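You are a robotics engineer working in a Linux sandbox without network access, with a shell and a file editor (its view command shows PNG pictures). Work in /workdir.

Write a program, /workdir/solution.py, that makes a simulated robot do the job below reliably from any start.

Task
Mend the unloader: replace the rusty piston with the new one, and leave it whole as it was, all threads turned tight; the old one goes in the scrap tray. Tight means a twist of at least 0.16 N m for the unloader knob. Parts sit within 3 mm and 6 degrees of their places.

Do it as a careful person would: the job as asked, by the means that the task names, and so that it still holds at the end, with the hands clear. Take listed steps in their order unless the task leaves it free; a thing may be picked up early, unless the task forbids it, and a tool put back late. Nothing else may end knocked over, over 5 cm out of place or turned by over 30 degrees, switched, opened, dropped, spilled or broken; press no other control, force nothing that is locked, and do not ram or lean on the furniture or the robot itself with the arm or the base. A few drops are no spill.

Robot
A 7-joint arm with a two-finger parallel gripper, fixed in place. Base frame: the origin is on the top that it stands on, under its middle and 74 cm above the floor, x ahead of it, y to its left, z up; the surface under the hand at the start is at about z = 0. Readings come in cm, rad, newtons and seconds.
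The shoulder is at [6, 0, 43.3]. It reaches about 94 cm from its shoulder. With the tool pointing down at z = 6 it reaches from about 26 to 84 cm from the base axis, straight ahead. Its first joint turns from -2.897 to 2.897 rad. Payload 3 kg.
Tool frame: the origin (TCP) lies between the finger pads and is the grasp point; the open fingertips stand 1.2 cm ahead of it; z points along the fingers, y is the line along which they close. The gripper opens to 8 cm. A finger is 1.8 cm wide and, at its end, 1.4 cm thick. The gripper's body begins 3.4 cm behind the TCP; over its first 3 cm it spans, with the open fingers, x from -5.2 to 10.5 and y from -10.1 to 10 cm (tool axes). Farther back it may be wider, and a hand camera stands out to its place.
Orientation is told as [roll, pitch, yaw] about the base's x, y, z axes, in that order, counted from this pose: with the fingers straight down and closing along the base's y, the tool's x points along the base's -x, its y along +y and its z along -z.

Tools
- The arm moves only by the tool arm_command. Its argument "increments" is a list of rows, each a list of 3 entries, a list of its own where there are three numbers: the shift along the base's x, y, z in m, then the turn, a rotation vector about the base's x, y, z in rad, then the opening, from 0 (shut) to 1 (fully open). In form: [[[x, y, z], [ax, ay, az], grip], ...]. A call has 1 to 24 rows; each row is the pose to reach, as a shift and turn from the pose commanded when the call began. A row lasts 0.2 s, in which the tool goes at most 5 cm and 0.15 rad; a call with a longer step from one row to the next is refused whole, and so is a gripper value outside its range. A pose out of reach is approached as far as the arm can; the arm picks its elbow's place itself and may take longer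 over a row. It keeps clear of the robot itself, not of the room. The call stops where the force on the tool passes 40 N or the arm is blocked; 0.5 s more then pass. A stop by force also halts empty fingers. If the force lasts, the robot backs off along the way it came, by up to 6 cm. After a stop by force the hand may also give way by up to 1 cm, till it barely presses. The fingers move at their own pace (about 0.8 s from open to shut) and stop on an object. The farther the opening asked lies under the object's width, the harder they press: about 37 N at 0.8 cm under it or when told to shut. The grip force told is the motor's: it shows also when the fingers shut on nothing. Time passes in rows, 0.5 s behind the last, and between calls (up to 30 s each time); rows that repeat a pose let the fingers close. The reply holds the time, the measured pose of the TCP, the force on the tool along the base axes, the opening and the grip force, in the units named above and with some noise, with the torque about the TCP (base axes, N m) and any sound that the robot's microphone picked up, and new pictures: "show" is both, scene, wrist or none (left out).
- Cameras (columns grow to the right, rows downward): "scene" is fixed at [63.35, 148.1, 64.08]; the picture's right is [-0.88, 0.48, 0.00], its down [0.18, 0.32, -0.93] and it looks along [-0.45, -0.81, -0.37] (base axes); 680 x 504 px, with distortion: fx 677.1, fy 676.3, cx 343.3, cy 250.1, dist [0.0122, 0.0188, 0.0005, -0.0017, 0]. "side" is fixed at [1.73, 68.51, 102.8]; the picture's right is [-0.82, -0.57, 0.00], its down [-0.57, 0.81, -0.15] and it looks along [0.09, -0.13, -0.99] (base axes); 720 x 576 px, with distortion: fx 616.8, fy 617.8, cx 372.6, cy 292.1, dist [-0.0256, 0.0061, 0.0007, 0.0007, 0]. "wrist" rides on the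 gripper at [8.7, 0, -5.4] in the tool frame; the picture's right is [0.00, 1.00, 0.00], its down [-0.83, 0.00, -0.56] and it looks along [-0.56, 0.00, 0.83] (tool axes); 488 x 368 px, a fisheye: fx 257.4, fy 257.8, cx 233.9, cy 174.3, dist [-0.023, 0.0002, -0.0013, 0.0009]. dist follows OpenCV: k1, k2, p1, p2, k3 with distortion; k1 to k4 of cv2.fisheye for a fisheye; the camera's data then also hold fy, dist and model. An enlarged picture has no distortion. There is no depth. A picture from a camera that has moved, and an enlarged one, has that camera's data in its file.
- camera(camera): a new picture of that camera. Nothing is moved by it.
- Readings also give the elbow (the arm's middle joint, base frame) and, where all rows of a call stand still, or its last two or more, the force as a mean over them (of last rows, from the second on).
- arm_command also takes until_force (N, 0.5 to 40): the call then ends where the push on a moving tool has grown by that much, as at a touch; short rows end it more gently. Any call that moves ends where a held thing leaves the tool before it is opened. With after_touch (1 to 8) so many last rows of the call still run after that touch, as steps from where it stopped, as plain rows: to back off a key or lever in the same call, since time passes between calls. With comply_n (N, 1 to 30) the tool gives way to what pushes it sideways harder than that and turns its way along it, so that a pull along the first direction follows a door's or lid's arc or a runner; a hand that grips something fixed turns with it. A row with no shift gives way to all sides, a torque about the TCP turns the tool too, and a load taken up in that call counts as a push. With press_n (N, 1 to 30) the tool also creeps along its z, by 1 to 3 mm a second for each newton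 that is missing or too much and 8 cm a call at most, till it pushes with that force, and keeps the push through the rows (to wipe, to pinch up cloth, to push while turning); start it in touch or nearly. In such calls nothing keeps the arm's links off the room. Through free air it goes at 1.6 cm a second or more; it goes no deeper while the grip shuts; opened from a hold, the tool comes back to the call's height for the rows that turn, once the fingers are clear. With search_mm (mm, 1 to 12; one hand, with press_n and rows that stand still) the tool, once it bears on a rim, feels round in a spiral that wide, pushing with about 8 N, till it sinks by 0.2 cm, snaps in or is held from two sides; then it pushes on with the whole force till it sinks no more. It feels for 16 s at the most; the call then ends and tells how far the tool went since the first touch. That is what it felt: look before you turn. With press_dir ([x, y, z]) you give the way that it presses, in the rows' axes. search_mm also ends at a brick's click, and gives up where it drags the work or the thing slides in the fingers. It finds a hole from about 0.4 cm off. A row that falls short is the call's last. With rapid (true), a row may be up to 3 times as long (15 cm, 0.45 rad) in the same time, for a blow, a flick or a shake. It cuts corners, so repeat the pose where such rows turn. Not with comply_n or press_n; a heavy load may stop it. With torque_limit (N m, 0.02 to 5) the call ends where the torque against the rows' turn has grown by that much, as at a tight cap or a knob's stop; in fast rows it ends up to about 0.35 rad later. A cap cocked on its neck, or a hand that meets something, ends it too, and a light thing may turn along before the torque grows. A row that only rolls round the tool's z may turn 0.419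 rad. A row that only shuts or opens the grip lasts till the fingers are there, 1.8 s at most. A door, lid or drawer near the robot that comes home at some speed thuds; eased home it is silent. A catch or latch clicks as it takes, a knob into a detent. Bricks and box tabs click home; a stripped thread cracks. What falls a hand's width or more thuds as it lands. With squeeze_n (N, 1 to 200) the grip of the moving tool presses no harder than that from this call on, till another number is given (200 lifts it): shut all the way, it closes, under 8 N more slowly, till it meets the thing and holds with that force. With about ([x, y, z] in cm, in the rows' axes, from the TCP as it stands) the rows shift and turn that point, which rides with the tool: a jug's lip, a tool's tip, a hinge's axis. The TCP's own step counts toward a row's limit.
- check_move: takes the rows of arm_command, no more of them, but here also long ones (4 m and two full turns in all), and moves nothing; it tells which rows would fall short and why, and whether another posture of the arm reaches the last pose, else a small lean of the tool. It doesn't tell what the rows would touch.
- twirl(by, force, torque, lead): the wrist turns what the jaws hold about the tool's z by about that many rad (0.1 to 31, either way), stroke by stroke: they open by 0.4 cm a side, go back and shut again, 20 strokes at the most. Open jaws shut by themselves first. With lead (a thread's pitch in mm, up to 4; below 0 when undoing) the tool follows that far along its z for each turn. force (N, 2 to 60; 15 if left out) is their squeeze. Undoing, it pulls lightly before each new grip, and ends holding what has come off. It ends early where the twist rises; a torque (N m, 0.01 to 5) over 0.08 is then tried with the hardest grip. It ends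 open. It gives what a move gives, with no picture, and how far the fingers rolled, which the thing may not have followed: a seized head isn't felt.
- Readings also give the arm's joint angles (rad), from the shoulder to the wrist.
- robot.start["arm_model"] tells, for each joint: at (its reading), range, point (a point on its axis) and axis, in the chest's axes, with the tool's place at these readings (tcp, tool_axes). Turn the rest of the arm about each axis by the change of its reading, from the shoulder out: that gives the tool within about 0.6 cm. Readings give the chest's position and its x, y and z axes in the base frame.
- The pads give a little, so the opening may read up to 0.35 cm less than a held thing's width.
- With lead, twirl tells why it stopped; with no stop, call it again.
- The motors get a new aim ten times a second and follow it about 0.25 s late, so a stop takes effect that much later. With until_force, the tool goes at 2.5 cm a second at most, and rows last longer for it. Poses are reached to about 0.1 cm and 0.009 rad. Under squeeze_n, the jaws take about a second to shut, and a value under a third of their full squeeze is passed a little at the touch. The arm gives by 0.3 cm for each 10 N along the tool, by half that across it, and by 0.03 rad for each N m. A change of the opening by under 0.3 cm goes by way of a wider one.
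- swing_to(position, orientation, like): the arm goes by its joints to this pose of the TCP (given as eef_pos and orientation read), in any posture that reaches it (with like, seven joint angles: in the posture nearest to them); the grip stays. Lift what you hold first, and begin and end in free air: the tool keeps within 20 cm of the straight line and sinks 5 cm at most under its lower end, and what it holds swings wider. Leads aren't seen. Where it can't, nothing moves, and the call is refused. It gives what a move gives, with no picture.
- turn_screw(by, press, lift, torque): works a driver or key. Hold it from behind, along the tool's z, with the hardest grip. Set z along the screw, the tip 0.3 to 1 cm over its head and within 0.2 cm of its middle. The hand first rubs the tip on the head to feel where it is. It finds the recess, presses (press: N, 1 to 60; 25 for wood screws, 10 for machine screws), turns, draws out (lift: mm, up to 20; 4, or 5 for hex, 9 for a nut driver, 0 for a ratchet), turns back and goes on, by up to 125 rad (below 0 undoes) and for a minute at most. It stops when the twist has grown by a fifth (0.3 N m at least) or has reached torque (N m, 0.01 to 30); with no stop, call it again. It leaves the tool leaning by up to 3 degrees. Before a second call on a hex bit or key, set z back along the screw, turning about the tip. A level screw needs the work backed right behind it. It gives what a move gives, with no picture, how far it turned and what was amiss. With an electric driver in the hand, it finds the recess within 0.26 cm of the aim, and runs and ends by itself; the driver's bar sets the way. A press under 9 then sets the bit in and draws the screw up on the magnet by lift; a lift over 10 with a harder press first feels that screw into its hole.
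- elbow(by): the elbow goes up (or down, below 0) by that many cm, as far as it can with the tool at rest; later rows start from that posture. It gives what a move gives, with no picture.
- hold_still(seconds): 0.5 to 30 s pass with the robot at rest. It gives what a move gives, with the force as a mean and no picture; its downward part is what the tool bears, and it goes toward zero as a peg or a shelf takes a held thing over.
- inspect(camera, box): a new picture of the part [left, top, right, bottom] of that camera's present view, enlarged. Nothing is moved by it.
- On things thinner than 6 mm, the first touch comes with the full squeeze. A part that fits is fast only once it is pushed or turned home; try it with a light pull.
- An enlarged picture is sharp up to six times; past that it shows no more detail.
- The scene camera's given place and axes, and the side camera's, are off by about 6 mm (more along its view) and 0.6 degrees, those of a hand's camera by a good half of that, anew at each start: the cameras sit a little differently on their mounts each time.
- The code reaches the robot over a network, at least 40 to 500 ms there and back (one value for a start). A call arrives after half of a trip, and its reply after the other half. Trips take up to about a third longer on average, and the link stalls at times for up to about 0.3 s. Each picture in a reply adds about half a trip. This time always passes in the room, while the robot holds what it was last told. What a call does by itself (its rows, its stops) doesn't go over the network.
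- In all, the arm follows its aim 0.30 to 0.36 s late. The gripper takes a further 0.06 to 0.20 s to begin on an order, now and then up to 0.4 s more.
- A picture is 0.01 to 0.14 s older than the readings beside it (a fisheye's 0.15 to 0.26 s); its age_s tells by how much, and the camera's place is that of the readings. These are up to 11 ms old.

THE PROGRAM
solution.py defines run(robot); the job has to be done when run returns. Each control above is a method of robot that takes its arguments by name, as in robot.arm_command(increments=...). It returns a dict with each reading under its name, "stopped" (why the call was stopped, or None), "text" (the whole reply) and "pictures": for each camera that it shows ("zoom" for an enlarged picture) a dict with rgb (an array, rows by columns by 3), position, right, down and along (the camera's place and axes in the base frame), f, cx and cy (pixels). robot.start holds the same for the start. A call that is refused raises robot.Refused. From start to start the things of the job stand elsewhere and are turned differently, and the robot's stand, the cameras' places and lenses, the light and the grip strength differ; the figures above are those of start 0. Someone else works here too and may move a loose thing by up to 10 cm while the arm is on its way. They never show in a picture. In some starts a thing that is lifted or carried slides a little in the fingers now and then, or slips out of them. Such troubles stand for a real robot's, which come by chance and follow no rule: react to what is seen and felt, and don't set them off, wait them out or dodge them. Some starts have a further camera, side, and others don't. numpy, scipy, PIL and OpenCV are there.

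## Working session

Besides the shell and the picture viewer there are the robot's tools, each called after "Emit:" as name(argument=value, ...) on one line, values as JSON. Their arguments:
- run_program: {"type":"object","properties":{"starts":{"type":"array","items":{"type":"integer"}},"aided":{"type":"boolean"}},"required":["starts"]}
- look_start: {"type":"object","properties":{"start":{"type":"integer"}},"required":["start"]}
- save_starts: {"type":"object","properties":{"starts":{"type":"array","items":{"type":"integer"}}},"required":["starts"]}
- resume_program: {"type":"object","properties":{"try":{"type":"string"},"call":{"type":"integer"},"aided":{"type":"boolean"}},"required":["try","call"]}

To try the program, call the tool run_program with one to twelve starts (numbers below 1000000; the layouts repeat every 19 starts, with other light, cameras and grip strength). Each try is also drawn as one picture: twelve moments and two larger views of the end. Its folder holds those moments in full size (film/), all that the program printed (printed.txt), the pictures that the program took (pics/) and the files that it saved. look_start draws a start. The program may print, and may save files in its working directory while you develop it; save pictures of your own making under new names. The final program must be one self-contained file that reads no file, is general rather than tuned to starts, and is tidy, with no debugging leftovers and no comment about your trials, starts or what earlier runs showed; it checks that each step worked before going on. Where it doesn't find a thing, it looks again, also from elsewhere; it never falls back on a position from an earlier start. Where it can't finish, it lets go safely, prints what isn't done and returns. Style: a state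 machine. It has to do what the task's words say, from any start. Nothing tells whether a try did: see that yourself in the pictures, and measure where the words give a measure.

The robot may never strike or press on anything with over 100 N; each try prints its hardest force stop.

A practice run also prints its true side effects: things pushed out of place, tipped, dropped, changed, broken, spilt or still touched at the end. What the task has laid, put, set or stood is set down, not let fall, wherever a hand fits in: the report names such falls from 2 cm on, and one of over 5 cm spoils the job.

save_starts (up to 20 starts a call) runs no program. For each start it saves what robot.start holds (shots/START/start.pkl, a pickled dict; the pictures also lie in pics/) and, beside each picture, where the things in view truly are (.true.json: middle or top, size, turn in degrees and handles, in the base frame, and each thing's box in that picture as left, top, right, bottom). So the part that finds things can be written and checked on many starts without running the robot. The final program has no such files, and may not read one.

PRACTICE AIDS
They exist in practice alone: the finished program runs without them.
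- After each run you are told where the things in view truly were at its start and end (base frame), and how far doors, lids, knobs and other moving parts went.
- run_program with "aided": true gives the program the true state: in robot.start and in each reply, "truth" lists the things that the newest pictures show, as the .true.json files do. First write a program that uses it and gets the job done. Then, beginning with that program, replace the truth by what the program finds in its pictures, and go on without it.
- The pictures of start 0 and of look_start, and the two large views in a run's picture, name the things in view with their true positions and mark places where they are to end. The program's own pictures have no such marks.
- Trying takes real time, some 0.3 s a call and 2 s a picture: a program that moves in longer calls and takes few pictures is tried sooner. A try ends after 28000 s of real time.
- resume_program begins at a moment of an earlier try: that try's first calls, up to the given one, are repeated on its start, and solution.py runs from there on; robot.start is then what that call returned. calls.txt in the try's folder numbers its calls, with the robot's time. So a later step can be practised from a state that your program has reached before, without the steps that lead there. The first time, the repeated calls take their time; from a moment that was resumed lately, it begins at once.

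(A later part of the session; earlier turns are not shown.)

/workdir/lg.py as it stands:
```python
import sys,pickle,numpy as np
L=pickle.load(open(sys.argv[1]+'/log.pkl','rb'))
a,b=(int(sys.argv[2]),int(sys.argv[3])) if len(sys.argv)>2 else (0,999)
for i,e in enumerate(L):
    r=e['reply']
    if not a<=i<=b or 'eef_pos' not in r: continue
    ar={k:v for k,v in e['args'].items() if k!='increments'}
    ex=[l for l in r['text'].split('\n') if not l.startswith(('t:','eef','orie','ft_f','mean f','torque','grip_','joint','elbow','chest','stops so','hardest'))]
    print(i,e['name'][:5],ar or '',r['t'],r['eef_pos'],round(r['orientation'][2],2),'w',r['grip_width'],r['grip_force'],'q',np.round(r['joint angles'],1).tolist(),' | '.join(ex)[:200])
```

```bash
cd /workdir && cat src/e_plan.py
```

```text
# ---------------------------------------------------------------- parts, grasps and routes

@dataclass(eq=False)
class Part:
    name: str
    shape: Shape
    crown: Shape            # its upper end, as far as that shows when it is in the unloader
    patch: tuple            # colour, least and most area of the patch that gives it away
    grip: float             # height of the grasp above its foot
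    squeeze: float
    seat: float             # height of its foot in the unloader
    entry: float            # height of what it has to clear on its way in
    pose: Pose = None       # None while it is in the hand or lost
    last_seen: np.ndarray = None

    def standing(self, foot):
        return Pose(foot + self.shape.length / 2 * UP)

    @property
    def safe_tilt(self):
        """Let go with less tilt than this, it rights itself."""
        return 0.45 * np.arctan(2 * self.shape.radius / self.shape.length)


@dataclass
class Hold:
    """A part's middle and axis in the tool's frame."""
    part: Part
    centre: np.ndarray
    axis: np.ndarray

    @classmethod
    def of(cls, part, pose, hand):
        axes = axes_of(hand)
        return cls(part, (pose.centre - hand[:3]) @ axes, pose.axis @ axes)

    def pose(self, hand):
        axes = axes_of(hand)
        return Pose(hand[:3] + axes @ self.centre, axes @ self.axis)

    @property
    def endwise(self):
        return abs(self.axis[1]) > 0.7

    @property
    def width(self):
        return self.part.shape.length if self.endwise else 2 * self.part.shape.radius

    @property
    def opening(self):
        return min(8.0, self.width + 2.2)

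    def resting(self, spot, yaw, pitch):
        """The hand pose that rests the part on a spot."""
        pose = self.pose(hand_at((0, 0, 0), yaw, pitch))
        return hand_at(spot + self.part.shape.half_height(pose.axis) * UP - pose.centre, yaw, pitch)

    def pitch_for(self, tilt, level):
        """The pitch that comes nearest to a tilt of the part with the hand off the bench,
        and what is then missing."""
        lean = np.arctan2(-self.axis[0], -self.axis[2])
        wanted = 0.0 if self.endwise else wrap(tilt - lean)
        for pitch in np.linspace(np.clip(wanted, -1.2, 1.2), 0, 40):
            if headroom(self.resting(level * UP, 0, pitch), level) > 0:
                break
        return pitch, np.pi / 2 - abs(tilt) if self.endwise else abs(wanted - pitch)

    def can_stand(self):
        return self.pitch_for(0.0, 0.0)[1] < self.part.safe_tilt


# The hand in the tool's frame, on the side of positive y: boxes, and balls as (x, y, z, radius).
HAND_BOXES = (((-2.6, -1, -10), (2.6, 10.3, -3.4)), ((-5.4, -1, -7.3), (-2.6, 2.5, -3.3)),
              ((2.6, -1, -8.6), (8.0, 0.6, -5.5)))
HAND_BALLS = np.array([[8.7, 0, -5.4, 1.9], [0, 0, -13, 5.5], [0, 0, -20, 6.5]])
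HAND_CORNERS = np.array([[-0.9, 0, 1.2, 0.12], [0.9, 0, 1.2, 0.12], [-5.3, 0, -3.3, 0.4],
                         [8.7, 0, -5.4, 2.3], [0, 0, -13, 6.5]])
CRUISE = 7.3            # no loose part stands as high as this


def headroom(hand, level=0.0):
    """How far the hand could sink before it comes too near the level."""
    return np.min(hand[2] + HAND_CORNERS[:, :3] @ axes_of(hand)[2] - HAND_CORNERS[:, 3]) - level


class Planner:
    """Chooses hand poses and routes that keep the arm clear of what is on the bench."""

    def __init__(self, arm, bench, parts):
        self.arm, self.linkage, self.bench, self.parts = arm, arm.linkage, bench, parts

    def cloud(self, without=None):
        loose = [part.shape.skin(part.pose) for part in self.parts if part.pose and part is not without]
        return np.vstack([self.bench.obstacles(), *loose])

    def clearance(self, hand, cloud, opening, hold=None, joints=None):
        """The least distance of the hand, its load and the forearm from the cloud."""
        axes = axes_of(hand)
        near = cloud[np.linalg.norm(cloud - hand[:3], axis=1) < 30]
        local = (np.vstack([near, hand[:3] - 30 * UP]) - hand[:3]) @ axes
        half = opening / 2
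        fingers = (((-0.9, half, -0.8), (0.9, half + 1.4, 1.2)),
                   ((-1.0, half, -3.4), (1.0, half + 2.6, -0.8)))
        folded = np.c_[local[:, 0], abs(local[:, 1]), local[:, 2]]
        gaps = [box_distance(folded, *box).min() for box in HAND_BOXES + fingers]
        gaps += [np.linalg.norm(local - ball[:3], axis=1).min() - ball[3] for ball in HAND_BALLS]
        if hold:
            along = dot(local - hold.centre, hold.axis)
            aside = np.linalg.norm(local - hold.centre - along * hold.axis, axis=1)
            size = np.array([hold.part.shape.radius, hold.part.shape.length / 2])
            gaps.append(box_distance(np.c_[aside, along], -size, size).min())
        if joints is not None:
            points = self.linkage.forward(joints)[0]
            gaps += [np.linalg.norm(cloud - point, axis=1).min() - 8
                     for point in np.linspace(points[3], points[4], 5)]
        return min(gaps)

    def merit(self, hand, cloud, opening, hold=None, enough=2.5):
        """How good a pose is: its clearance up to enough, less for strain and for turning."""
        joints = self.linkage.upright(hand)
        slack = self.linkage.slack(joints, hand)
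        if slack < 0:
            return -20.0
        gap = self.clearance(hand, cloud, opening, hold, joints)
        return (min(gap, enough) + 3 * min(gap - 0.3, 0) + 2 * min(slack - 0.2, 0)
                - 0.1 * abs(hand[5] - self.arm.aim[5]))

    def grasps(self, part, pose):
        """Hand poses that could take hold of a part."""
        shape, axis = part.shape, pose.axis
        if abs(axis[2]) > 0.85:
            upper = axis * np.sign(axis[2])
            point = pose.centre + (part.grip - shape.length / 2) * upper
            for yaw in [*self.linkage.yaws(point), *self.linkage.yaws(point, self.arm.aim[5])]:
                ahead, left, up = Frame(point, yaw).axes @ upper
                for extra in (0,) if axis[2] > 0 else (-0.5, 0.75):
                    yield hand_at(point, yaw, np.arctan2(ahead, up) + extra, -np.arcsin(left))
            return
        level = max(0.0, pose.centre[2] - shape.half_height(axis) - 0.1, self.bench.level(pose.centre))
        for quarter in range(4):
            point = pose.centre + (quarter % 2 == 0) * (part.grip - 0.3 - shape.length / 2) * axis
            for yaw in self.linkage.yaws(point, bearing(axis) + quarter * np.pi / 2):
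                for pitch in np.linspace(-0.56, 0.88, 19):
                    hand = hand_at(point, yaw, pitch)
                    lift = max(-headroom(hand, level), 0.3 * (shape.radius - 1))
                    for more in (0, 0.4):
                        if lift + more < 0.85 + 0.4 * (shape.radius - 1):
                            yield shifted(hand, (lift + more) * UP)

    def best_grasp(self, part, pose, to_stand):
        """The best grasp and its merit; to_stand favours one from which the part can be stood up."""
        cloud = self.cloud(without=part)
        options = [(-20.0, None)]
        for hand in self.grasps(part, pose):
            hold = Hold.of(part, pose, hand)
            merit = self.merit(hand, cloud, hold.opening, enough=2.5 if pose.tilt < 0.5 else 1.0)
            if pose.tilt > 0.5:
                missing = hold.pitch_for(0.0, 0.0)[1]
                if to_stand and missing < part.safe_tilt:
                    merit += 1.5 - 2 * missing
                else:
                    merit -= 0.3 * abs(hand[4]) + 0.3 * hold.endwise
                merit -= 0.5 * (hand[2] - pose.centre[2])
            options.append((merit, hand))
        return max(options, key=lambda option: option[0])

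    def spots(self):
        """Places on bare wood for putting a part down, the best first."""
        bench = self.bench
        spots = bench.grid[::4, ::4].reshape(-1, 3)
        distance, reach = apart(spots, bench.axis), apart(spots, self.linkage.shoulder)
        room = bench.room(spots)
        for part in self.parts:
            if part.pose and apart(part.pose.centre, bench.axis) > 3:
                room = np.minimum(room, apart(spots, part.pose.centre) - 3.5)
        merit = np.minimum(room, 8) - 0.25 * distance
        merit[(room < 3.5) | (distance < 11) | (reach < 33) | (reach > 72)] = -np.inf
        chosen = []
        while len(chosen) < 10 and np.isfinite(merit.max()):
            chosen.append(spots[np.argmax(merit)])
            merit[apart(spots, chosen[-1]) < 5] = -np.inf
        return chosen

    def put_downs(self, hold, spots, level, upright):
        """Hand poses that set a held part on the spots, as (merit, pose), the best first."""
        tilts = (0.0,) if upright else (np.pi / 2, -np.pi / 2)
        pitch = min((hold.pitch_for(tilt, level) for tilt in tilts), key=lambda p: p[1] + 0.1 * abs(p[0]))[0]
        cloud, options = self.cloud(), []
        for rank, spot in enumerate(spots):
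            for yaw in self.linkage.yaws(spot):
                hand = hold.resting(at_height(spot, level), yaw, pitch)
                options.append((self.merit(hand, cloud, hold.opening, hold) - 0.1 * rank, hand))
        return sorted(options, key=lambda option: -option[0])

    def viewpoints(self, point, count, heights, aside=0.0):
        """Hand poses, far apart in yaw, from which the camera has a free sight of a point."""
        cloud, options = self.cloud(), []
        screens = cloud[np.linalg.norm(cloud - point, axis=1) > 3]
        for yaw in self.linkage.yaws(point):
            for z in heights:
                hand = hand_at(at_height(point - aside * heading(yaw), z), yaw)
                sight = np.linspace(point, hand[:3] + axes_of(hand) @ HAND_BALLS[0, :3], 12)
                free = np.linalg.norm(screens[:, None] - sight, axis=-1).min()
                merit = self.merit(hand, cloud, 8.0)
                if merit > 1:
                    options.append((merit + 2 * min(free, 1.5) - 0.1 * z, hand))
                    break
        chosen = []
        while options and len(chosen) < count:
            chosen.append(max(options, key=lambda option: option[0])[1])
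            options = [option for option in options if abs(option[1][5] - chosen[-1][5]) > 0.9]
        return sorted(chosen, key=lambda hand: abs(hand[5] - self.arm.aim[5]))

    def route(self, goal, hold=None):
        """Poses on a way to the goal: up, across above all loose parts, and down."""
        start, cloud, opening = self.arm.aim, self.cloud(), self.arm.width

        def lowest(hand):
            load = hold.part.shape.skin(hold.pose(hand))[:, 2].min() if hold else np.inf
            return min(headroom(hand), load)

        def gap(hand, joints=None):
            return min(self.clearance(hand, cloud, opening, hold, joints), lowest(hand))

        needed = min(1.8, gap(start) - 0.1, gap(goal) - 0.1)
        slack = min(0.0, self.linkage.slack(self.arm.joints, start)) - 0.05
        floor = CRUISE if apart(start, goal) > 2 or abs(goal - start)[3:].max() > 0.3 else 0.0
        bottom = max(hand[2] + max(0, floor - lowest(hand)) for hand in (start, goal))
        best = (-np.inf, None)
        for top in np.arange(bottom, max(38, bottom + 1), 2.5):
            for shares in ((0, 1), (0, 0.5), (0.5, 1), (0, 0.25), (0.75, 1)):
                corners = [start + (goal - start) * share for share in shares]
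                corners = [start, *(shifted(hand, (top - hand[2]) * UP) for hand in corners), goal]
                way = [self.linkage.outward(hand) for a, b in zip(corners, corners[1:])
                       if abs(b - a).max() > 1e-6 for hand in between(a, b, 3, 0.125)][:-1] + [goal]
                least, joints = np.inf, self.arm.joints
                for hand in way:
                    joints = self.linkage.solve(joints, hand, 2)
                    reached = self.linkage.slack(joints, hand) > slack
                    least = min(least, gap(hand, joints)) if reached else -np.inf
                    if least <= best[0]:
                        break
                if least >= needed:
                    return way
                best = max(best, (least, way), key=lambda option: option[0])
        if best[0] < min(needed, 0.3):
            raise Trouble("no free way there")
        return best[1]
```

```bash
cd /workdir && cat src/f_job.py
```

```text
# ---------------------------------------------------------------- the job

PITCH = 0.15            # of the knob's thread
THREAD = 0.6            # how far the knob goes down on it
TIGHT = 0.38            # the twist to end with, in N m
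STROKE = (-0.7, 2.4)    # the wrist's turn in one stroke, beyond the arm's bearing
HOVER = 5.5             # height of the hand over a grasp while it looks at the part
SURE = 0.4              # score from which a fit counts as the part
CLEAR = 0.48            # score from which a sighting from afar is followed up at once


class Job:
    """The state machine: each state is a method that returns the next one, or None at the end."""

    def __init__(self, robot):
        self.robot, self.arm = robot, Arm(robot)
        self.knob = Part("knob", KNOB, KNOB, ("deep red", 3, 45), 4.3, 25, 6.8 + THREAD, 12.0)
        self.spring = Part("spring", SPRING, SPRING, ("yellow", 1.2, 12), 1.9, 15, 9.2, 10.4)
        self.old = Part("rusty piston", OLD_PISTON, OLD_CROWN, ("brown", 1.2, 14), 4, 25, 5.4, NECK_TOP)
        self.new = Part("new piston", NEW_PISTON, NEW_CROWN, ("steel", 0.3, 12), 4, 25, 5.4, NECK_TOP)
        self.parts = (self.knob, self.spring, self.old, self.new)
        self.steps = [(self.new, "bench"), (self.knob, "bench"), (self.spring, "bench"),
                      (self.old, "tray"), (self.new, "unloader"), (self.spring, "unloader"),
                      (self.knob, "unloader")]
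        self.axis = self.bench = self.planner = self.hold = None
        self.screwed_on, self.tight, self.tries = True, False, 0

    @property
    def part(self):
        return self.steps[0][0]

    @property
    def goal(self):
        return self.steps[0][1]

    def run(self):
        state, troubles = self.find_unloader, 0
        try:
            while state:
                try:
                    state = state()
                except Trouble as trouble:
                    print(f"{state.__name__}: {trouble}")
                    troubles += 1
                    if troubles > 20 or self.planner is None:
                        raise Impossible(str(trouble)) from trouble
                    state = self.recover
        except Impossible as reason:
            self.give_up(reason)

    # ---- states: getting to know the bench

    def find_unloader(self):
        """Finds the red knob in the first pictures, else by looking round, and goes over it."""
        arm = self.arm
        arm.cast = Picture(arm.first_view).wood_cast()
        arm.open(8.0)
        pictures = [Picture(data) for data in self.robot.start["pictures"].values()]
        home = at_height(arm.aim, 34)
        reach, towards = apart(home, arm.linkage.shoulder), arm.linkage.bearing_of(home)
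        for turn in (0, 0.4, -0.4, 0.8, -0.8, None):
            guesses = [pose for picture in pictures for pose in self.knobs_in(picture)]
            for guess in sorted(guesses, key=lambda pose: -pose.score)[:2]:
                self.fly(at_height(guess.centre, 33))
                seen = [pose for pose in self.knobs_in(arm.look()) if apart(pose.centre, guess.centre) < 12]
                if seen:
                    self.knob.pose = max(seen, key=lambda pose: pose.score)
                    return self.survey
            if turn is not None:
                self.fly(at_height(arm.linkage.shoulder + reach * heading(towards + turn), 34))
                pictures = [arm.look(), Picture(self.robot.camera(camera="scene")["pictures"]["scene"])]
        raise Impossible("the unloader was not found")

    def survey(self):
        """Maps the bench from above, then measures the unloader's axis and the camera's mount."""
        arm, knob = self.arm, self.knob
        yaws = arm.linkage.yaws(knob.pose.centre)
        wide, close = [], []
        for yaw in yaws[[4, 0, 18, 14, 9]]:
            arm.swing(hand_at(at_height(knob.pose.centre, 30), yaw))
            arm.rest()
            wide.append(arm.look())
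        knob.pose = fit(KNOB, wide, knob.pose, [EAST, NORTH], stages=(0.6, 0.3))
        if knob.pose.score < SURE:
            raise Impossible("what was taken for the unloader is none")
        for yaw in yaws[[12, 18, 6, 0]]:
            arm.go(hand_at(at_height(knob.pose.centre, 17.5), yaw), hold=2)
            close.append(arm.zoom(knob.pose.centre, 4.5))
        knob.pose, arm.shift = fit_mount(KNOB, close, knob.pose)
        for picture in wide:
            picture.eye = picture.eye + picture.tool @ arm.shift
        self.axis = at_height(knob.pose.centre, 0)
        self.bench = Bench(self.axis, wide)
        for turn in (-1.0, 1.0, 2.5):
            if self.bench.tray is None or self.bench.plate is None:
                self.fly(self.axis + 33 * UP + 10 * heading(arm.linkage.bearing_of(self.axis) + 2 * turn))
                wide.append(arm.look())
                self.bench = Bench(self.axis, wide)
        if self.bench.tray is None or self.bench.plate is None:
            raise Impossible("the scrap tray or the unloader's plate was not found")
        for part in (self.spring, self.old):
            part.pose = part.standing(self.axis + part.seat * UP)
        self.new.last_seen = self.axis
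        self.planner = Planner(arm, self.bench, self.parts)
        return self.locate

    # ---- states: one step, which takes one part to its goal

    def locate(self):
        """Sees where the step's part is now, and from that decides what is to do."""
        part = self.part
        self.tries += 1
        if self.tries > 14:
            raise Impossible(f"the {part.name} would not go to the {self.goal}")
        if part.pose:
            part.last_seen = part.pose.centre
        if not (part.pose and self.confirm(part)):
            self.search(part)
        if self.place_of(part) == self.goal and (part.pose.tilt < 0.15 or self.goal == "tray"):
            print(f"the {part.name} is at the {self.goal}")
            self.steps.pop(0)
            self.tries = 0
            return self.locate if self.steps else self.tighten
        if part is self.knob and self.screwed_on:
            return self.unscrew
        return self.pick_up

    def unscrew(self):
        """Turns the knob off stroke by stroke, always with a slight pull, till it lifts."""
        arm, knob = self.arm, self.knob
        low, high = arm.linkage.bearing_of(self.axis) + np.array(STROKE)
        foot = knob.pose.centre[2] - KNOB.length / 2
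        for _ in range(13):
            hand = hand_at(self.axis + (foot + knob.grip) * UP, low)
            arm.open(5.4)
            arm.go(np.r_[arm.aim[:5], low], turn=0.4)
            arm.settle(hand)
            arm.shut(knob.squeeze)
            self.check_width(2 * KNOB.radius)
            near_end = foot > knob.seat - 0.15
            arm.go(shifted(arm.aim, (0.25 if near_end else 0.13) * UP))
            arm.go(np.r_[arm.aim[:5], high], turn=0.4)
            foot = min(foot + PITCH * (high - low) / (2 * np.pi), knob.seat)
            knob.pose = knob.standing(self.axis + foot * UP)
            hand[2], hand[5] = foot + knob.grip, high
            if near_end and arm.attempt(shifted(hand, 1.2 * UP), step=0.3, until_force=5):
                self.screwed_on = False
                self.take(Hold.of(knob, knob.pose, hand))
                return self.lift
        raise Impossible("the knob does not come off")

    def pick_up(self):
        """Grasps the part, if it is still where it was seen."""
        arm, part = self.arm, self.part
        _, hand = self.planner.best_grasp(part, part.pose, self.goal != "tray")
        if hand is None:
            raise Impossible(f"the {part.name} is out of reach")
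        hold = Hold.of(part, part.pose, hand)
        arm.open(hold.opening)
        self.travel(shifted(hand, HOVER * UP))
        arm.go(hand, step=0.5, until_force=6)
        arm.settle(hand)
        if self.place_of(part) != "unloader":
            seen = fit(part.shape, [self.zoom_on(part, part.pose)], part.pose, [0.3 * EAST, 0.3 * NORTH])
            if seen.score < 0.75 * SURE or apart(seen.centre, part.pose.centre) > 0.5:
                raise Trouble(f"the {part.name} is not between the fingers")
        hold = Hold.of(part, part.pose, arm.hand)
        hold.centre[1] = 0
        arm.shut(part.squeeze)
        self.check_width(hold.width)
        self.take(hold)
        return self.lift

    def lift(self):
        """Draws the part straight out of, or off, what it rests on."""
        arm, part = self.arm, self.hold.part
        for _ in range(2):
            pose = self.hold.pose(arm.aim)
            foot = pose.centre[2] - part.shape.half_height(pose.axis)
            rise = part.entry + 1.8 - foot if apart(pose.centre, self.axis) < 1.5 else 2.0
            arm.go(shifted(arm.aim, max(rise, 0.5) * UP), step=0.5, hold=2, until_force=8)
            if not self.review_hold():
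                break
        return self.carry

    def carry(self):
        if self.goal == "tray":
            return self.put_in_tray
        straight = abs(np.arctan2(self.hold.axis[0], -self.hold.axis[2])) < 0.3 and not self.hold.endwise
        return self.insert if self.goal == "unloader" and straight else self.put_on_bench

    def put_on_bench(self):
        """Stands the part on bare wood; if this grasp can't, lays it where the next one can."""
        planner, hold = self.planner, self.hold
        upright = hold.can_stand()
        spots = planner.spots()
        while spots:
            options = planner.put_downs(hold, spots[:5], 0.0, upright)
            if not upright:
                options = [(merit + planner.best_grasp(hold.part, hold.pose(hand), True)[0], hand)
                           for merit, hand in options[:36:3]]
            hand = max(options, key=lambda option: option[0])[1]
            spot = at_height(hold.pose(hand).centre, 0)
            self.travel(shifted(hand, CRUISE * UP))
            if self.is_bare(spot) or len(spots) == 1:
                self.set_down(spot, hand[5], 0.0, upright)
                return self.locate
            spots = [other for other in spots if apart(other, spot) > 1]
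        raise Impossible("there is no room on the bench")

    def put_in_tray(self):
        """Sets the part on the tray's floor, after a fresh look at the tray."""
        bench, hold = self.bench, self.hold
        upright = hold.can_stand() and abs(hold.pitch_for(0.0, 0.0)[0]) < 0.3
        for _ in range(4):
            spots = bench.tray.outer(lattice([-3.2, 0, 3.2] if upright else [-2, 0, 2], [0], [0]))
            spots = sorted(spots, key=lambda spot: apart(spot, self.axis))
            hand = self.planner.put_downs(hold, spots, TRAY_FLOOR, upright)[0][1]
            spot = at_height(hold.pose(hand).centre, TRAY_FLOOR)
            self.travel(shifted(hand, 4.0 * UP))
            tray = self.see_tray()
            if tray is None:
                self.seek_tray()
                continue
            bench.tray = tray
            if bench.in_tray(spot, 2.4 if upright else 3.8):
                self.set_down(spot, hand[5], TRAY_FLOOR, upright)
                return self.locate
        raise Trouble("the tray is not where it was seen")

    def insert(self):
        """Lowers the part along the unloader's axis; if it stops on a rim, feels for the way in."""
        arm, part = self.arm, self.hold.part
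        low, high = arm.linkage.bearing_of(self.axis) + np.array(STROKE)
        yaw = np.clip(arm.aim[5], low, high)
        seat, clear = self.axis + part.seat * UP, (part.entry - part.seat + 0.8) * UP

        def seated():
            return self.hold.resting(seat, yaw, self.hold.pitch_for(0.0, 0.0)[0])

        self.travel(shifted(seated(), clear + 1.5 * UP))
        for _ in range(3):
            self.review_hold()
            arm.settle(shifted(seated(), clear))
            arm.attempt(shifted(seated(), -0.8 * UP), step=0.4, until_force=4)
            if arm.hand[2] > seated()[2] + 0.4:
                arm.attempt(arm.aim, hold=5, press_n=9, search_mm=4)
                arm.aim = arm.hand
            if arm.hand[2] < seated()[2] + 0.4:
                self.let_go(part.standing(seat))
                return self.locate
            arm.go(shifted(arm.aim, (seated()[2] - arm.aim[2]) * UP + clear + UP), step=0.5)
        print(f"the {part.name} does not go in from this grasp")
        return self.put_on_bench

    # ---- states: the end

    def tighten(self):
        """Runs the knob down with a light grip, then turns it tight by the felt twist."""
        arm, knob = self.arm, self.knob
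        low, high = arm.linkage.bearing_of(self.axis) + np.array(STROKE)
        foot = knob.pose.centre[2] - KNOB.length / 2
        self.screwed_on = True

        def take_hold(yaw, squeeze):
            arm.open(5.4)
            arm.go(np.r_[arm.aim[:5], yaw], turn=0.4)
            arm.settle(hand_at(self.axis + (foot + knob.grip) * UP, yaw))
            arm.shut(squeeze)
            self.check_width(2 * KNOB.radius)

        for _ in range(13):
            take_hold(high, 8)
            arm.go(shifted(arm.aim, -0.1 * UP))
            if not arm.attempt(np.r_[arm.aim[:5], low], turn=0.3, torque_limit=0.1):
                break
            foot = max(foot - PITCH * (high - low) / (2 * np.pi), knob.seat - THREAD)
        take_hold(low + 2.0, 200)
        twist = 0.0
        while twist < TIGHT and arm.aim[5] > low:
            arm.go(arm.aim - [0, 0, 0, 0, 0, 0.04], hold=2)
            twist = arm.reply["torque"][2]
            if twist >= TIGHT:
                twist = arm.twist()
        self.tight = twist >= TIGHT
        print(f"the knob took a twist of {twist:.2f} N m")
        arm.open(6.4)
        arm.go(shifted(arm.aim, HOVER * UP), step=1.5, hold=2)
        return self.check_knob

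    def check_knob(self):
        """The knob is done if it is tight and sits as low as it did at first."""
        knob = self.knob
        home = knob.standing(self.axis + (knob.seat - THREAD) * UP)
        knob.pose = fit(KNOB, [self.zoom_on(knob, home)], home, [0.4 * UP])
        proud = knob.pose.centre[2] - home.centre[2]
        if self.tight and proud < 0.2:
            return self.finish
        self.tries += 1
        if self.tries > 3:
            raise Impossible("the knob does not go home")
        if self.tight or proud > THREAD - 0.15:
            self.tight = False
            self.steps = [(knob, "bench"), (self.spring, "unloader"), (knob, "unloader")]
            return self.locate
        return self.tighten

    def finish(self):
        self.travel(hand_at(at_height(self.axis, 24), self.arm.aim[5]))
        print("done: the new piston is in, the knob is tight and the rusty piston is in the tray")

    def recover(self):
        """Backs off upward, then goes on with the part in the hand or looks for it."""
        arm = self.arm
        if self.hold and not arm.holding:
            self.hold.part.last_seen, self.hold = at_height(arm.hand, 0), None
        if not arm.holding:
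            arm.rest(2.0)
            arm.open(min(8.0, max(4.0, arm.width + 1.5)))
        self.rise(min(arm.aim[2] + HOVER, 20))
        if arm.holding:
            return self.carry
        return self.locate if self.steps else self.check_knob

    def give_up(self, reason):
        """Sets down what is held, takes the hand away and tells what is left."""
        arm = self.arm
        with suppress(Trouble, Impossible):
            if arm.holding:
                self.put_on_bench()
        with suppress(Trouble):
            if arm.holding:
                arm.attempt(shifted(arm.aim, -arm.aim[2] * UP), step=0.5, until_force=3)
            arm.open(arm.width + 2)
            self.rise(22)
        left = [f"{part.name} to the {goal}" for part, goal in self.steps] + ["tightening the knob"]
        print(f"stopped, as {reason}; not done: {', '.join(left)}")

    # ---- moving

    def fly(self, point):
        """Goes to a point high above everything on the bench."""
        arm = self.arm
        turn = np.clip(arm.aim[5] - arm.linkage.bearing_of(arm.aim), 0.0, 1.6)
        arm.go(hand_at(at_height(arm.aim, max(point[2], arm.aim[2])), arm.aim[5]))
        arm.go(hand_at(point, arm.linkage.bearing_of(point) + turn), hold=2)

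    def travel(self, hand):
        """Goes to a pose by a free way; an elbow that has drifted aside is first set upright."""
        arm = self.arm
        if abs(arm.joints[2]) > 1.3 and apart(arm.aim, hand) > 5:
            aloft = hand_at(at_height(self.axis, 30), arm.linkage.yaws(self.axis)[9], arm.aim[4])
            arm.go(*self.planner.route(aloft, self.hold))
            arm.swing(aloft)
        arm.go(*self.planner.route(arm.linkage.outward(hand), self.hold), hold=2)

    def rise(self, z):
        """Goes up to a height, gently, and only as far as nothing is in the way."""
        arm = self.arm
        way = between(arm.aim, shifted(arm.aim, max(z - arm.aim[2], 1) * UP), 0.5, 1)
        arm.attempt(*map(arm.linkage.outward, way), until_force=15)

    def check_width(self, width):
        if abs(self.arm.width - width) > 0.5:
            raise Trouble(f"the fingers closed to {self.arm.width} cm, not to {width:.1f}")

    def take(self, hold):
        self.hold, hold.part.pose, self.arm.holding = hold, None, True

    def set_down(self, spot, yaw, level, upright):
        """Lowers the held part onto a spot till it touches, and lets go."""
        arm = self.arm
        self.review_hold()
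        hold = self.hold
        tilts = (0.0,) if upright else (np.pi / 2, -np.pi / 2)
        pitch = min((hold.pitch_for(tilt, level)[0] for tilt in tilts), key=lambda p: abs(p - arm.aim[4]))
        hand = hold.resting(spot, yaw, pitch)
        arm.go(shifted(hand, 1.5 * UP), step=1.5)
        if arm.attempt(shifted(hand, -1.2 * UP), step=0.4, until_force=3):
            raise Trouble("the part did not touch down")
        pose = hold.pose(arm.hand)
        foot = at_height(pose.centre - hold.part.shape.length / 2 * pose.axis, level)
        self.let_go(hold.part.standing(foot) if upright else pose)

    def let_go(self, pose):
        arm, hold = self.arm, self.hold
        arm.open(hold.opening)
        hold.part.pose, self.hold = pose, None
        over = arm.linkage.outward(shifted(arm.aim, HOVER * UP))
        arm.go(shifted(arm.aim, 2.5 * UP), over, step=1.5, hold=2)

    # ---- looking

    def knobs_in(self, picture):
        """Poses of what looks like the knob on its unloader, within the arm's reach."""
        height = self.knob.seat - THREAD + KNOB.length / 2
        poses = [fit(KNOB, [picture], Pose(point), [1.5 * EAST, 1.5 * NORTH], stages=(0.6, 0.4))
                 for point in picture.blobs(*self.knob.patch, height)
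                 if 25 < apart(point, self.arm.linkage.shoulder) < 80]
        return [pose for pose in poses if pose.score > 0.6]

    def zoom_on(self, part, pose):
        return self.arm.zoom(pose.centre, part.shape.length / 2 + 1.5)

    def review_hold(self):
        """Looks whether the part has slid or turned in the fingers, and takes that into account."""
        hand, hold, shape = self.arm.hand, self.hold, self.hold.part.shape
        pose, side = hold.pose(hand), axes_of(hand)[:, 1]
        picture = self.zoom_on(hold.part, pose)
        centres = pose.centre + np.arange(-2, 0.7, 0.1)[:, None] * UP
        pose.centre = centres[np.argmax(shape.match(picture, centres, pose.axis + 0 * centres, 0.12))]
        seen = fit(shape, [picture], pose, [0.15 * UP, 0.05 * side, 0.04 * np.cross(side, UP)],
                   [0.08 * np.cross(side, pose.axis)], (0.15, 0.08, 0.05))
        now = Hold.of(hold.part, seen, hand)
        now.centre[1] = hold.centre[1]
        slide, turn = np.linalg.norm([now.centre - hold.centre, now.axis - hold.axis], axis=1)
        if seen.score < SURE or (slide < 0.35 and turn < 0.15):
            return False
        print(f"the {hold.part.name} has slid by {slide:.1f} cm and {turn:.2f} rad in the fingers")
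        self.hold = now
        return True

    def is_bare(self, spot):
        """Whether the camera shows nothing but wood round a spot."""
        picture = self.arm.look()
        points = Frame(spot, self.arm.aim[5]).outer(lattice(np.arange(-3, 1.1), np.arange(-3, 3.1), [0]))
        return np.mean(picture.sample(picture.colour("wood"), points) > 0.3) > 0.85

    def see_tray(self):
        return fit_frame(TRAY_LOOK, [self.arm.look()], places_round(self.bench.tray.origin, 15), 0.4)

    def seek_tray(self):
        for hand in self.planner.viewpoints(self.axis, 4, (24, 28, 32)):
            self.travel(hand)
            tray = self.see_tray()
            if tray:
                self.bench.tray = tray
                return
        raise Impossible("the scrap tray is gone")

    def place_of(self, part):
        pose = part.pose
        if apart(pose.centre, self.axis) < 0.5 and pose.tilt < 0.15:
            foot = pose.centre[2] - part.shape.length / 2
            if -0.4 - THREAD * (part is self.knob) < foot - part.seat < 0.4:
                return "unloader"
        if self.bench.in_tray(pose.centre, 0.5) and pose.centre[2] < 3.5:
            return "tray"
        return "bench" if pose.centre[2] < part.shape.length / 2 + 0.3 else "astray"

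    def confirm(self, part):
        """Looks from near by whether the part stands where it is expected, and measures it there."""
        arm, expected = self.arm, part.pose
        if expected.tilt > 0.15:
            return False
        if apart(arm.aim, expected.centre) > 1.5 or abs(arm.aim[4]) > 0.2 or not (
                HOVER - 1 < arm.aim[2] - expected.centre[2] < HOVER + 4):
            _, hand = self.planner.best_grasp(part, expected, True)
            if hand is None:
                return False
            self.travel(shifted(hand, HOVER * UP))
        picture = self.zoom_on(part, expected)
        if apart(expected.centre, self.axis) < 0.9:
            above = (part.shape.length - part.crown.length) / 2 * UP
            crown = Pose(at_height(self.axis, expected.centre[2]) + above)
            seen = fit(part.crown, [picture], crown, [0.3 * UP])
            seen.centre -= above
        else:
            seen = fit(part.shape, [picture], expected, [0.5 * EAST, 0.5 * NORTH])
        part.pose = seen if seen.score > 0.9 * SURE else None
        return part.pose is not None

    def guesses(self, part, middle, reach):
        """Poses in which a part could rest round a place: on the bench, or on the unloader."""
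        shape = part.shape
        steps = np.arange(-reach, reach + 0.1, 0.5)
        spots = at_height(middle, 0) + lattice(steps, steps, [0])
        ways = np.vstack([UP, -UP, heading(np.arange(12) * np.pi / 6)])
        axes = np.tile(ways, (len(spots), 1))
        spots = np.repeat(spots, len(ways), axis=0)
        centres = spots + (self.bench.level(spots) + shape.half_height(axes))[:, None] * UP
        free = ~self.bench.in_unloader(centres)
        centres, axes = centres[free], axes[free]
        if apart(middle, self.axis) < reach + 4:
            perches = self.axis + lattice([-0.5, 0, 0.5], [-0.5, 0, 0.5],
                                          np.arange(part.seat, part.entry + 0.3, 0.4) + shape.length / 2)
            centres, axes = np.vstack([centres, perches]), np.vstack([axes, np.tile(UP, (len(perches), 1))])
        return centres, axes

    def sightings(self, part):
        """Poses that the part may have, going by the patches of its colour in the present view."""
        bench, poses = self.bench, []
        spots = [spot for spot in self.arm.look().blobs(*part.patch, part.shape.length / 2)
                 if apart(spot, self.axis) < 45 and not bench.under_leaflet(spot, -2)
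                 and not bench.bulky[bench.cell(spot)]]
        for spot in sorted(spots, key=lambda spot: apart(spot, part.last_seen))[:4]:
            if all(apart(spot, pose.centre) > 3 and pose.score < CLEAR for pose in poses):
                picture = self.arm.zoom(spot, 5.5)
                poses.append(fit_any(part.shape, [picture], *self.guesses(part, spot, 2.5)))
        return [pose for pose in poses if pose.score > 0.6 * SURE]

    def examine(self, part, middle, reach):
        """Measures the part's whole pose from several sides; tells whether it is there."""
        pictures = []
        for hand in self.planner.viewpoints(middle, 3, middle[2] + np.array([10, 13, 16, 20, 25])):
            self.travel(hand)
            pictures.append(self.arm.zoom(middle, part.shape.length / 2 + 1.5 + reach))
        if len(pictures) < 2:
            return False
        pose = fit_any(part.shape, pictures, *self.guesses(part, middle, reach))
        if apart(pose.centre, self.axis) > 1.5 and self.bench.in_unloader(pose.centre):
            return False
        if part is self.spring and pose.axis[2] < 0:
            pose.axis = -pose.axis
        if pose.tilt < 0.1:
            pose.axis = UP
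        part.pose = pose if pose.score > 0.75 * SURE else None
        return part.pose is not None

    def verify(self, part, pose):
        part.pose = pose
        return self.confirm(part) or self.examine(part, pose.centre, 1.5)

    def search(self, part):
        """Looks for a part from more and more places, till it is found."""
        near = at_height(part.last_seen, 0)
        covered = any(other.pose and other is not part and other.seat >= part.seat
                      and self.place_of(other) == "unloader" for other in self.parts)
        if apart(near, self.axis) < 3 and not covered:
            part.pose = part.standing(self.axis + part.seat * UP)
            if self.confirm(part):
                return
        for middle in [near] + [near + 14 * heading(turn) for turn in np.arange(4) * np.pi / 2]:
            part.pose, doubtful = None, []
            for hand in self.planner.viewpoints(middle, 4 if middle is near else 2, (24, 28, 32)):
                self.travel(hand)
                for pose in self.sightings(part):
                    if pose.score < CLEAR:
                        doubtful.append(pose)
                    elif self.verify(part, pose):
                        return
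            doubtful.sort(key=lambda pose: 0.01 * apart(pose.centre, near) - pose.score)
            for number, pose in enumerate(doubtful[:4]):
                fresh = all(apart(pose.centre, other.centre) > 2 for other in doubtful[:number])
                if fresh and self.verify(part, pose):
                    return
            if middle is near and apart(near, self.axis) < 15 and self.examine(part, self.axis + 4 * UP, 6.5):
                return
        raise Impossible(f"the {part.name} was not found")


def run(robot):
    Job(robot).run()
```

```bash
cd /workdir && ls runs/017_start27 && cat runs/017_start27/trace.txt | head -80 && python lg.py runs/017_start27 170 192
```

```text
calls.txt
film
film.png
log.pkl
pics
printed.txt
solution.py
trace.txt
[1 t0] find_unloader new piston
[5 t4] survey new piston
      K [60.06 11.01  0.  ] [-0.15  0.26  0.07] 0.56 [60.0, 11.0, 9.7] tilt 0 yaw 180.0 [0.48, 0.76, 0.5]
[29 t43] locate new piston
      33 sightings ['[63.01 11.46  1.7 ] ax[-0.85  0.52  0.  ] s0.26', '[75.33 21.68  2.5 ] ax[0. 0. 1.] s0.46']
      37 sightings ['[62.86  8.29  1.7 ] ax[-0.9   0.43  0.  ] s0.25', '[75.3  21.75  2.5 ] ax[0. 0. 1.] s0.60']
      39 confirm True [75.24 21.6   2.5 ] ax[0. 0. 1.] s0.56 | true [75.2, 21.6, 2.5] tilt 0 yaw 90.0
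>> the new piston is at the bench
[40 t55] locate knob
      41 confirm True [60.06 11.01  9.72] ax[0. 0. 1.] s0.47 | true [60.0, 11.0, 9.7] tilt 0 yaw 180.0
[42 t59] unscrew knob
[126 t180] lift knob
      hold [0.  0.  1.4] [ 0.  0. -1.] | true (array([ 0.16, -0.09,  1.47]), 0)
[128 t183] put_on_bench knob
      hold [0.  0.  1.4] [ 0.  0. -1.] | true (array([ 0.16, -0.04,  1.42]), 0)
[135 t195] locate knob
      135 confirm True [58.03 -1.01  2.9 ] ax[0. 0. 1.] s0.59 | true [58.0, -1.1, 2.9] tilt 0 yaw -97.0
>> the knob is at the bench
[136 t195] locate spring
      137 confirm True [60.06 11.01 10.63] ax[0. 0. 1.] s0.66 | true [60.0, 11.0, 10.6] tilt 0 yaw -180.0
[138 t198] pick_up spring
[143 t208] lift spring
      hold [-0.02  0.    0.45] [-0. -0. -1.] | true (array([0.06, 0.  , 0.52]), 0)
[145 t210] put_on_bench spring
      hold [-0.02  0.    0.45] [-0. -0. -1.] | true (array([ 0.  , -0.01,  0.51]), 0)
[152 t220] locate spring
      152 confirm True [62.17 22.97  1.4 ] ax[0. 0. 1.] s0.79 | true [62.1, 22.9, 1.4] tilt 0 yaw -129.0
>> the spring is at the bench
[153 t220] locate rusty piston
      154 confirm True [60.06 11.01  7.96] ax[0. 0. 1.] s0.53 | true [60.0, 11.0, 7.9] tilt 0 yaw 180.0
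[155 t224] pick_up rusty piston
[161 t235] lift rusty piston
      hold [-0.03  0.    1.47] [ 0.  0. -1.] | true (array([-0.08, -0.03,  1.52]), 0)
[163 t238] put_in_tray rusty piston
      hold [-0.03  0.    1.47] [ 0.  0. -1.] | true (array([-0.06, -0.05,  1.59]), 0)
[170 t249] locate rusty piston
      170 confirm True [43.36  9.07  2.9 ] ax[0. 0. 1.] s0.60 | true [43.3, 9.0, 2.9] tilt 0 yaw 117.0
>> the rusty piston is at the tray
[171 t249] locate new piston
      172 confirm True [75.16 21.59  2.5 ] ax[0. 0. 1.] s0.63 | true [75.2, 21.6, 2.5] tilt 0 yaw 90.0
[173 t253] pick_up new piston
[182 t266] lift new piston
      hold [-0.03  0.    1.49] [-0.  0. -1.] | true (array([-0.03,  0.02,  1.48]), 0)
[184 t268] insert new piston
>> insert: the part left the fingers
[185 t272] recover new piston
[188 t279] locate new piston
      189 confirm False None | true [90.6, 35.1, 0.9] tilt 90 yaw -137.0
      192 sightings ['[88.78 37.02  0.9 ] ax[-0.67  0.75  0.  ] s0.61']
      192 confirm False [88.78 37.02  0.9 ] ax[-0.67  0.75  0.  ] s0.61 | true [90.6, 35.1, 0.9] tilt 90 yaw -137.0
      192 examine False [88.78 37.02  0.9 ] ax[-0.67  0.75  0.  ] s0.61 | true [90.6, 35.1, 0.9] tilt 90 yaw -137.0
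      198 sightings ['[60.11 10.29  7.9 ] ax[0. 0. 1.] s0.27', '[60.16 10.33  7.9 ] ax[0. 0. 1.] s0.26', '[60.12 10.29  7.9 ] ax[0. 0. 1.] s0.27']
      204 sightings ['[59.95 11.12  7.9 ] ax[0. 0. 1.] s0.31', '[88.15  6.97  2.5 ] ax[ 0.  0. -1.] s0.31', '[89.24 -7.11  0.9 ] ax[-0.93  0.38  0.  ] s0.25']
      210 sightings ['[59.86 11.74  7.9 ] ax[0. 0. 1.] s0.29', '[59.83 11.77  7.9 ] ax[0. 0. 1.] s0.29', '[59.81 11.67  7.9 ] ax[0. 0. 1.] s0.29']
      212 confirm False None | true [90.6, 35.1, 0.9] tilt 90 yaw -137.0
      218 examine False None | true [90.6, 35.1, 0.9] tilt 90 yaw -137.0
      224 examine False None | true [90.6, 35.1, 0.9] tilt 90 yaw -137.0
      229 sightings ['[90.81 35.48  0.9 ] ax[ 0.67 -0.74  0.  ] s0.81']
      229 confirm False [90.81 35.48  0.9 ] ax[ 0.67 -0.74  0.  ] s0.81 | true [90.6, 35.1, 0.9] tilt 90 yaw -137.0
      229 examine False [90.81 35.48  0.9 ] ax[ 0.67 -0.74  0.  ] s0.81 | true [90.6, 35.1, 0.9] tilt 90 yaw -137.0
      235 sightings ['[87.69  6.36  0.9 ] ax[-1.    0.06  0.  ] s0.25']
      235 confirm False [87.69  6.36  0.9 ] ax[-1.    0.06  0.  ] s0.25 | true [90.6, 35.1, 0.9] tilt 90 yaw -137.0
      235 examine False [87.69  6.36  0.9 ] ax[-1.    0.06  0.  ] s0.25 | true [90.6, 35.1, 0.9] tilt 90 yaw -137.0
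      241 sightings ['[59.58 11.75  7.9 ] ax[0. 0. 1.] s0.30', '[59.59 11.74  7.9 ] ax[0. 0. 1.] s0.30']
      246 sightings ['[61.45  8.54  3.3 ] ax[0. 0. 1.] s0.26']
      248 confirm False None | true [90.6, 35.1, 0.9] tilt 90 yaw -137.0
      254 examine False None | true [90.6, 35.1, 0.9] tilt 90 yaw -137.0
      256 confirm False None | true [90.6, 35.1, 0.9] tilt 90 yaw -137.0
      262 examine False None | true [90.6, 35.1, 0.9] tilt 90 yaw -137.0
      265 sightings []
      270 sightings ['[63.3  11.37  1.7 ] ax[-1.   -0.07  0.  ] s0.28', '[90.32 35.04  0.9 ] ax[ 0.68 -0.74  0.  ] s0.78']
      270 confirm False [90.32 35.04  0.9 ] ax[ 0.68 -0.74  0.  ] s0.78 | true [90.6, 35.1, 0.9] tilt 90 yaw -137.0
      270 examine False [90.32 35.04  0.9 ] ax[ 0.68 -0.74  0.  ] s0.78 | true [90.6, 35.1, 0.9] tilt 90 yaw -137.0
      270 confirm False [63.3  11.37  1.7 ] ax[-1.   -0.07  0.  ] s0.28 | true [90.6, 35.1, 0.9] tilt 90 yaw -137.0
      277 examine False None | true [90.6, 35.1, 0.9] tilt 90 yaw -137.0
      283 sightings ['[61.42 13.95  1.7 ] ax[-0.89  0.45  0.  ] s0.25', '[89.52  5.54  0.9 ] ax[-0.99 -0.16  0.  ] s0.32']
      288 sightings ['[88.    6.15  0.9 ] ax[-0.99  0.13  0.  ] s0.24', '[94.43  4.68  2.5 ] ax[ 0.  0. -1.] s0.38']
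      288 confirm False [61.42 13.95  1.7 ] ax[-0.89  0.45  0.  ] s0.25 | true [90.6, 35.1, 0.9] tilt 90 yaw -137.0
      294 examine False None | true [90.6, 35.1, 0.9] tilt 90 yaw -137.0
      294 confirm False [94.43  4.68  2.5 ] ax[ 0.  0. -1.] s0.38 | true [90.6, 35.1, 0.9] tilt 90 yaw -137.0
171 arm_c  252.9 [75.45, 21.36, 9.41] 1.95 w 4.0 0.1 q [0.1, 1.1, 0.3, 1.3, -0.4, 0.8, -1.5] 
173 arm_c  254.1 [75.46, 21.35, 9.42] 1.95 w 4.0 0.0 q [0.1, 1.1, 0.3, 1.3, -0.4, 0.8, -1.5] 
174 arm_c  255.5 [75.38, 21.42, 9.4] 1.95 w 4.0 0.0 q [0.1, 1.1, 0.3, 1.3, -0.4, 0.8, -1.5] 
175 arm_c {'until_force': 6} 258.5 [75.1, 21.58, 3.89] 1.95 w 4.0 0.2 q [0.1, 1.2, 0.3, 1.3, -0.4, 0.8, -1.4] 
176 arm_c  259.8 [75.1, 21.58, 3.89] 1.95 w 4.0 0.0 q [0.1, 1.2, 0.3, 1.3, -0.4, 0.8, -1.4] 
177 arm_c  261.2 [75.23, 21.59, 4.0] 1.95 w 4.0 0.0 q [0.1, 1.2, 0.3, 1.2, -0.4, 0.8, -1.5] 
178 arm_c  262.5 [75.1, 21.57, 4.0] 1.95 w 4.0 0.0 q [0.1, 1.2, 0.3, 1.3, -0.4, 0.7, -1.4] 
179 arm_c  263.9 [75.14, 21.55, 3.99] 1.95 w 4.0 0.0 q [0.1, 1.2, 0.3, 1.3, -0.4, 0.8, -1.4] 
181 arm_c {'squeeze_n': 25} 265.9 [75.13, 21.54, 4.04] 1.95 w 1.71 22.7 q [0.1, 1.2, 0.3, 1.3, -0.4, 0.8, -1.4] 
182 arm_c {'until_force': 8} 267.9 [75.24, 21.48, 5.98] 1.95 w 1.71 23.0 q [0.1, 1.1, 0.3, 1.3, -0.4, 0.8, -1.4] 
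184 arm_c  271.5 [60.37, 11.06, 14.27] 1.94 w 0.0 3.1 q [-0.2, 0.6, 0.3, 2.2, -0.4, 0.5, -1.5] stopped in row 12: the held thing left the tool; the commanded pose is now the measured one
185 hold_ {'seconds': 2.0} 274.1 [60.36, 11.07, 14.26] 1.94 w 0.0 2.9 q [-0.2, 0.6, 0.3, 2.2, -0.4, 0.5, -1.5] 
186 arm_c  275.9 [60.36, 11.07, 14.25] 1.94 w 4.01 0.0 q [-0.2, 0.6, 0.3, 2.2, -0.4, 0.5, -1.5] 
187 arm_c {'until_force': 15} 278.9 [60.36, 11.03, 19.71] 1.94 w 4.01 0.1 q [-0.2, 0.4, 0.4, 2.2, -0.3, 0.6, -1.5] 
188 arm_c  282.5 [60.15, 10.9, 14.94] 3.1 w 4.01 0.0 q [-0.4, 0.6, 0.5, 2.2, -0.6, 0.5, -2.5] 
190 arm_c  285.1 [60.3, 11.04, 24.0] 2.86 w 4.01 0.0 q [-0.5, 0.4, 0.7, 2.2, -0.4, 0.7, -2.4] 
```

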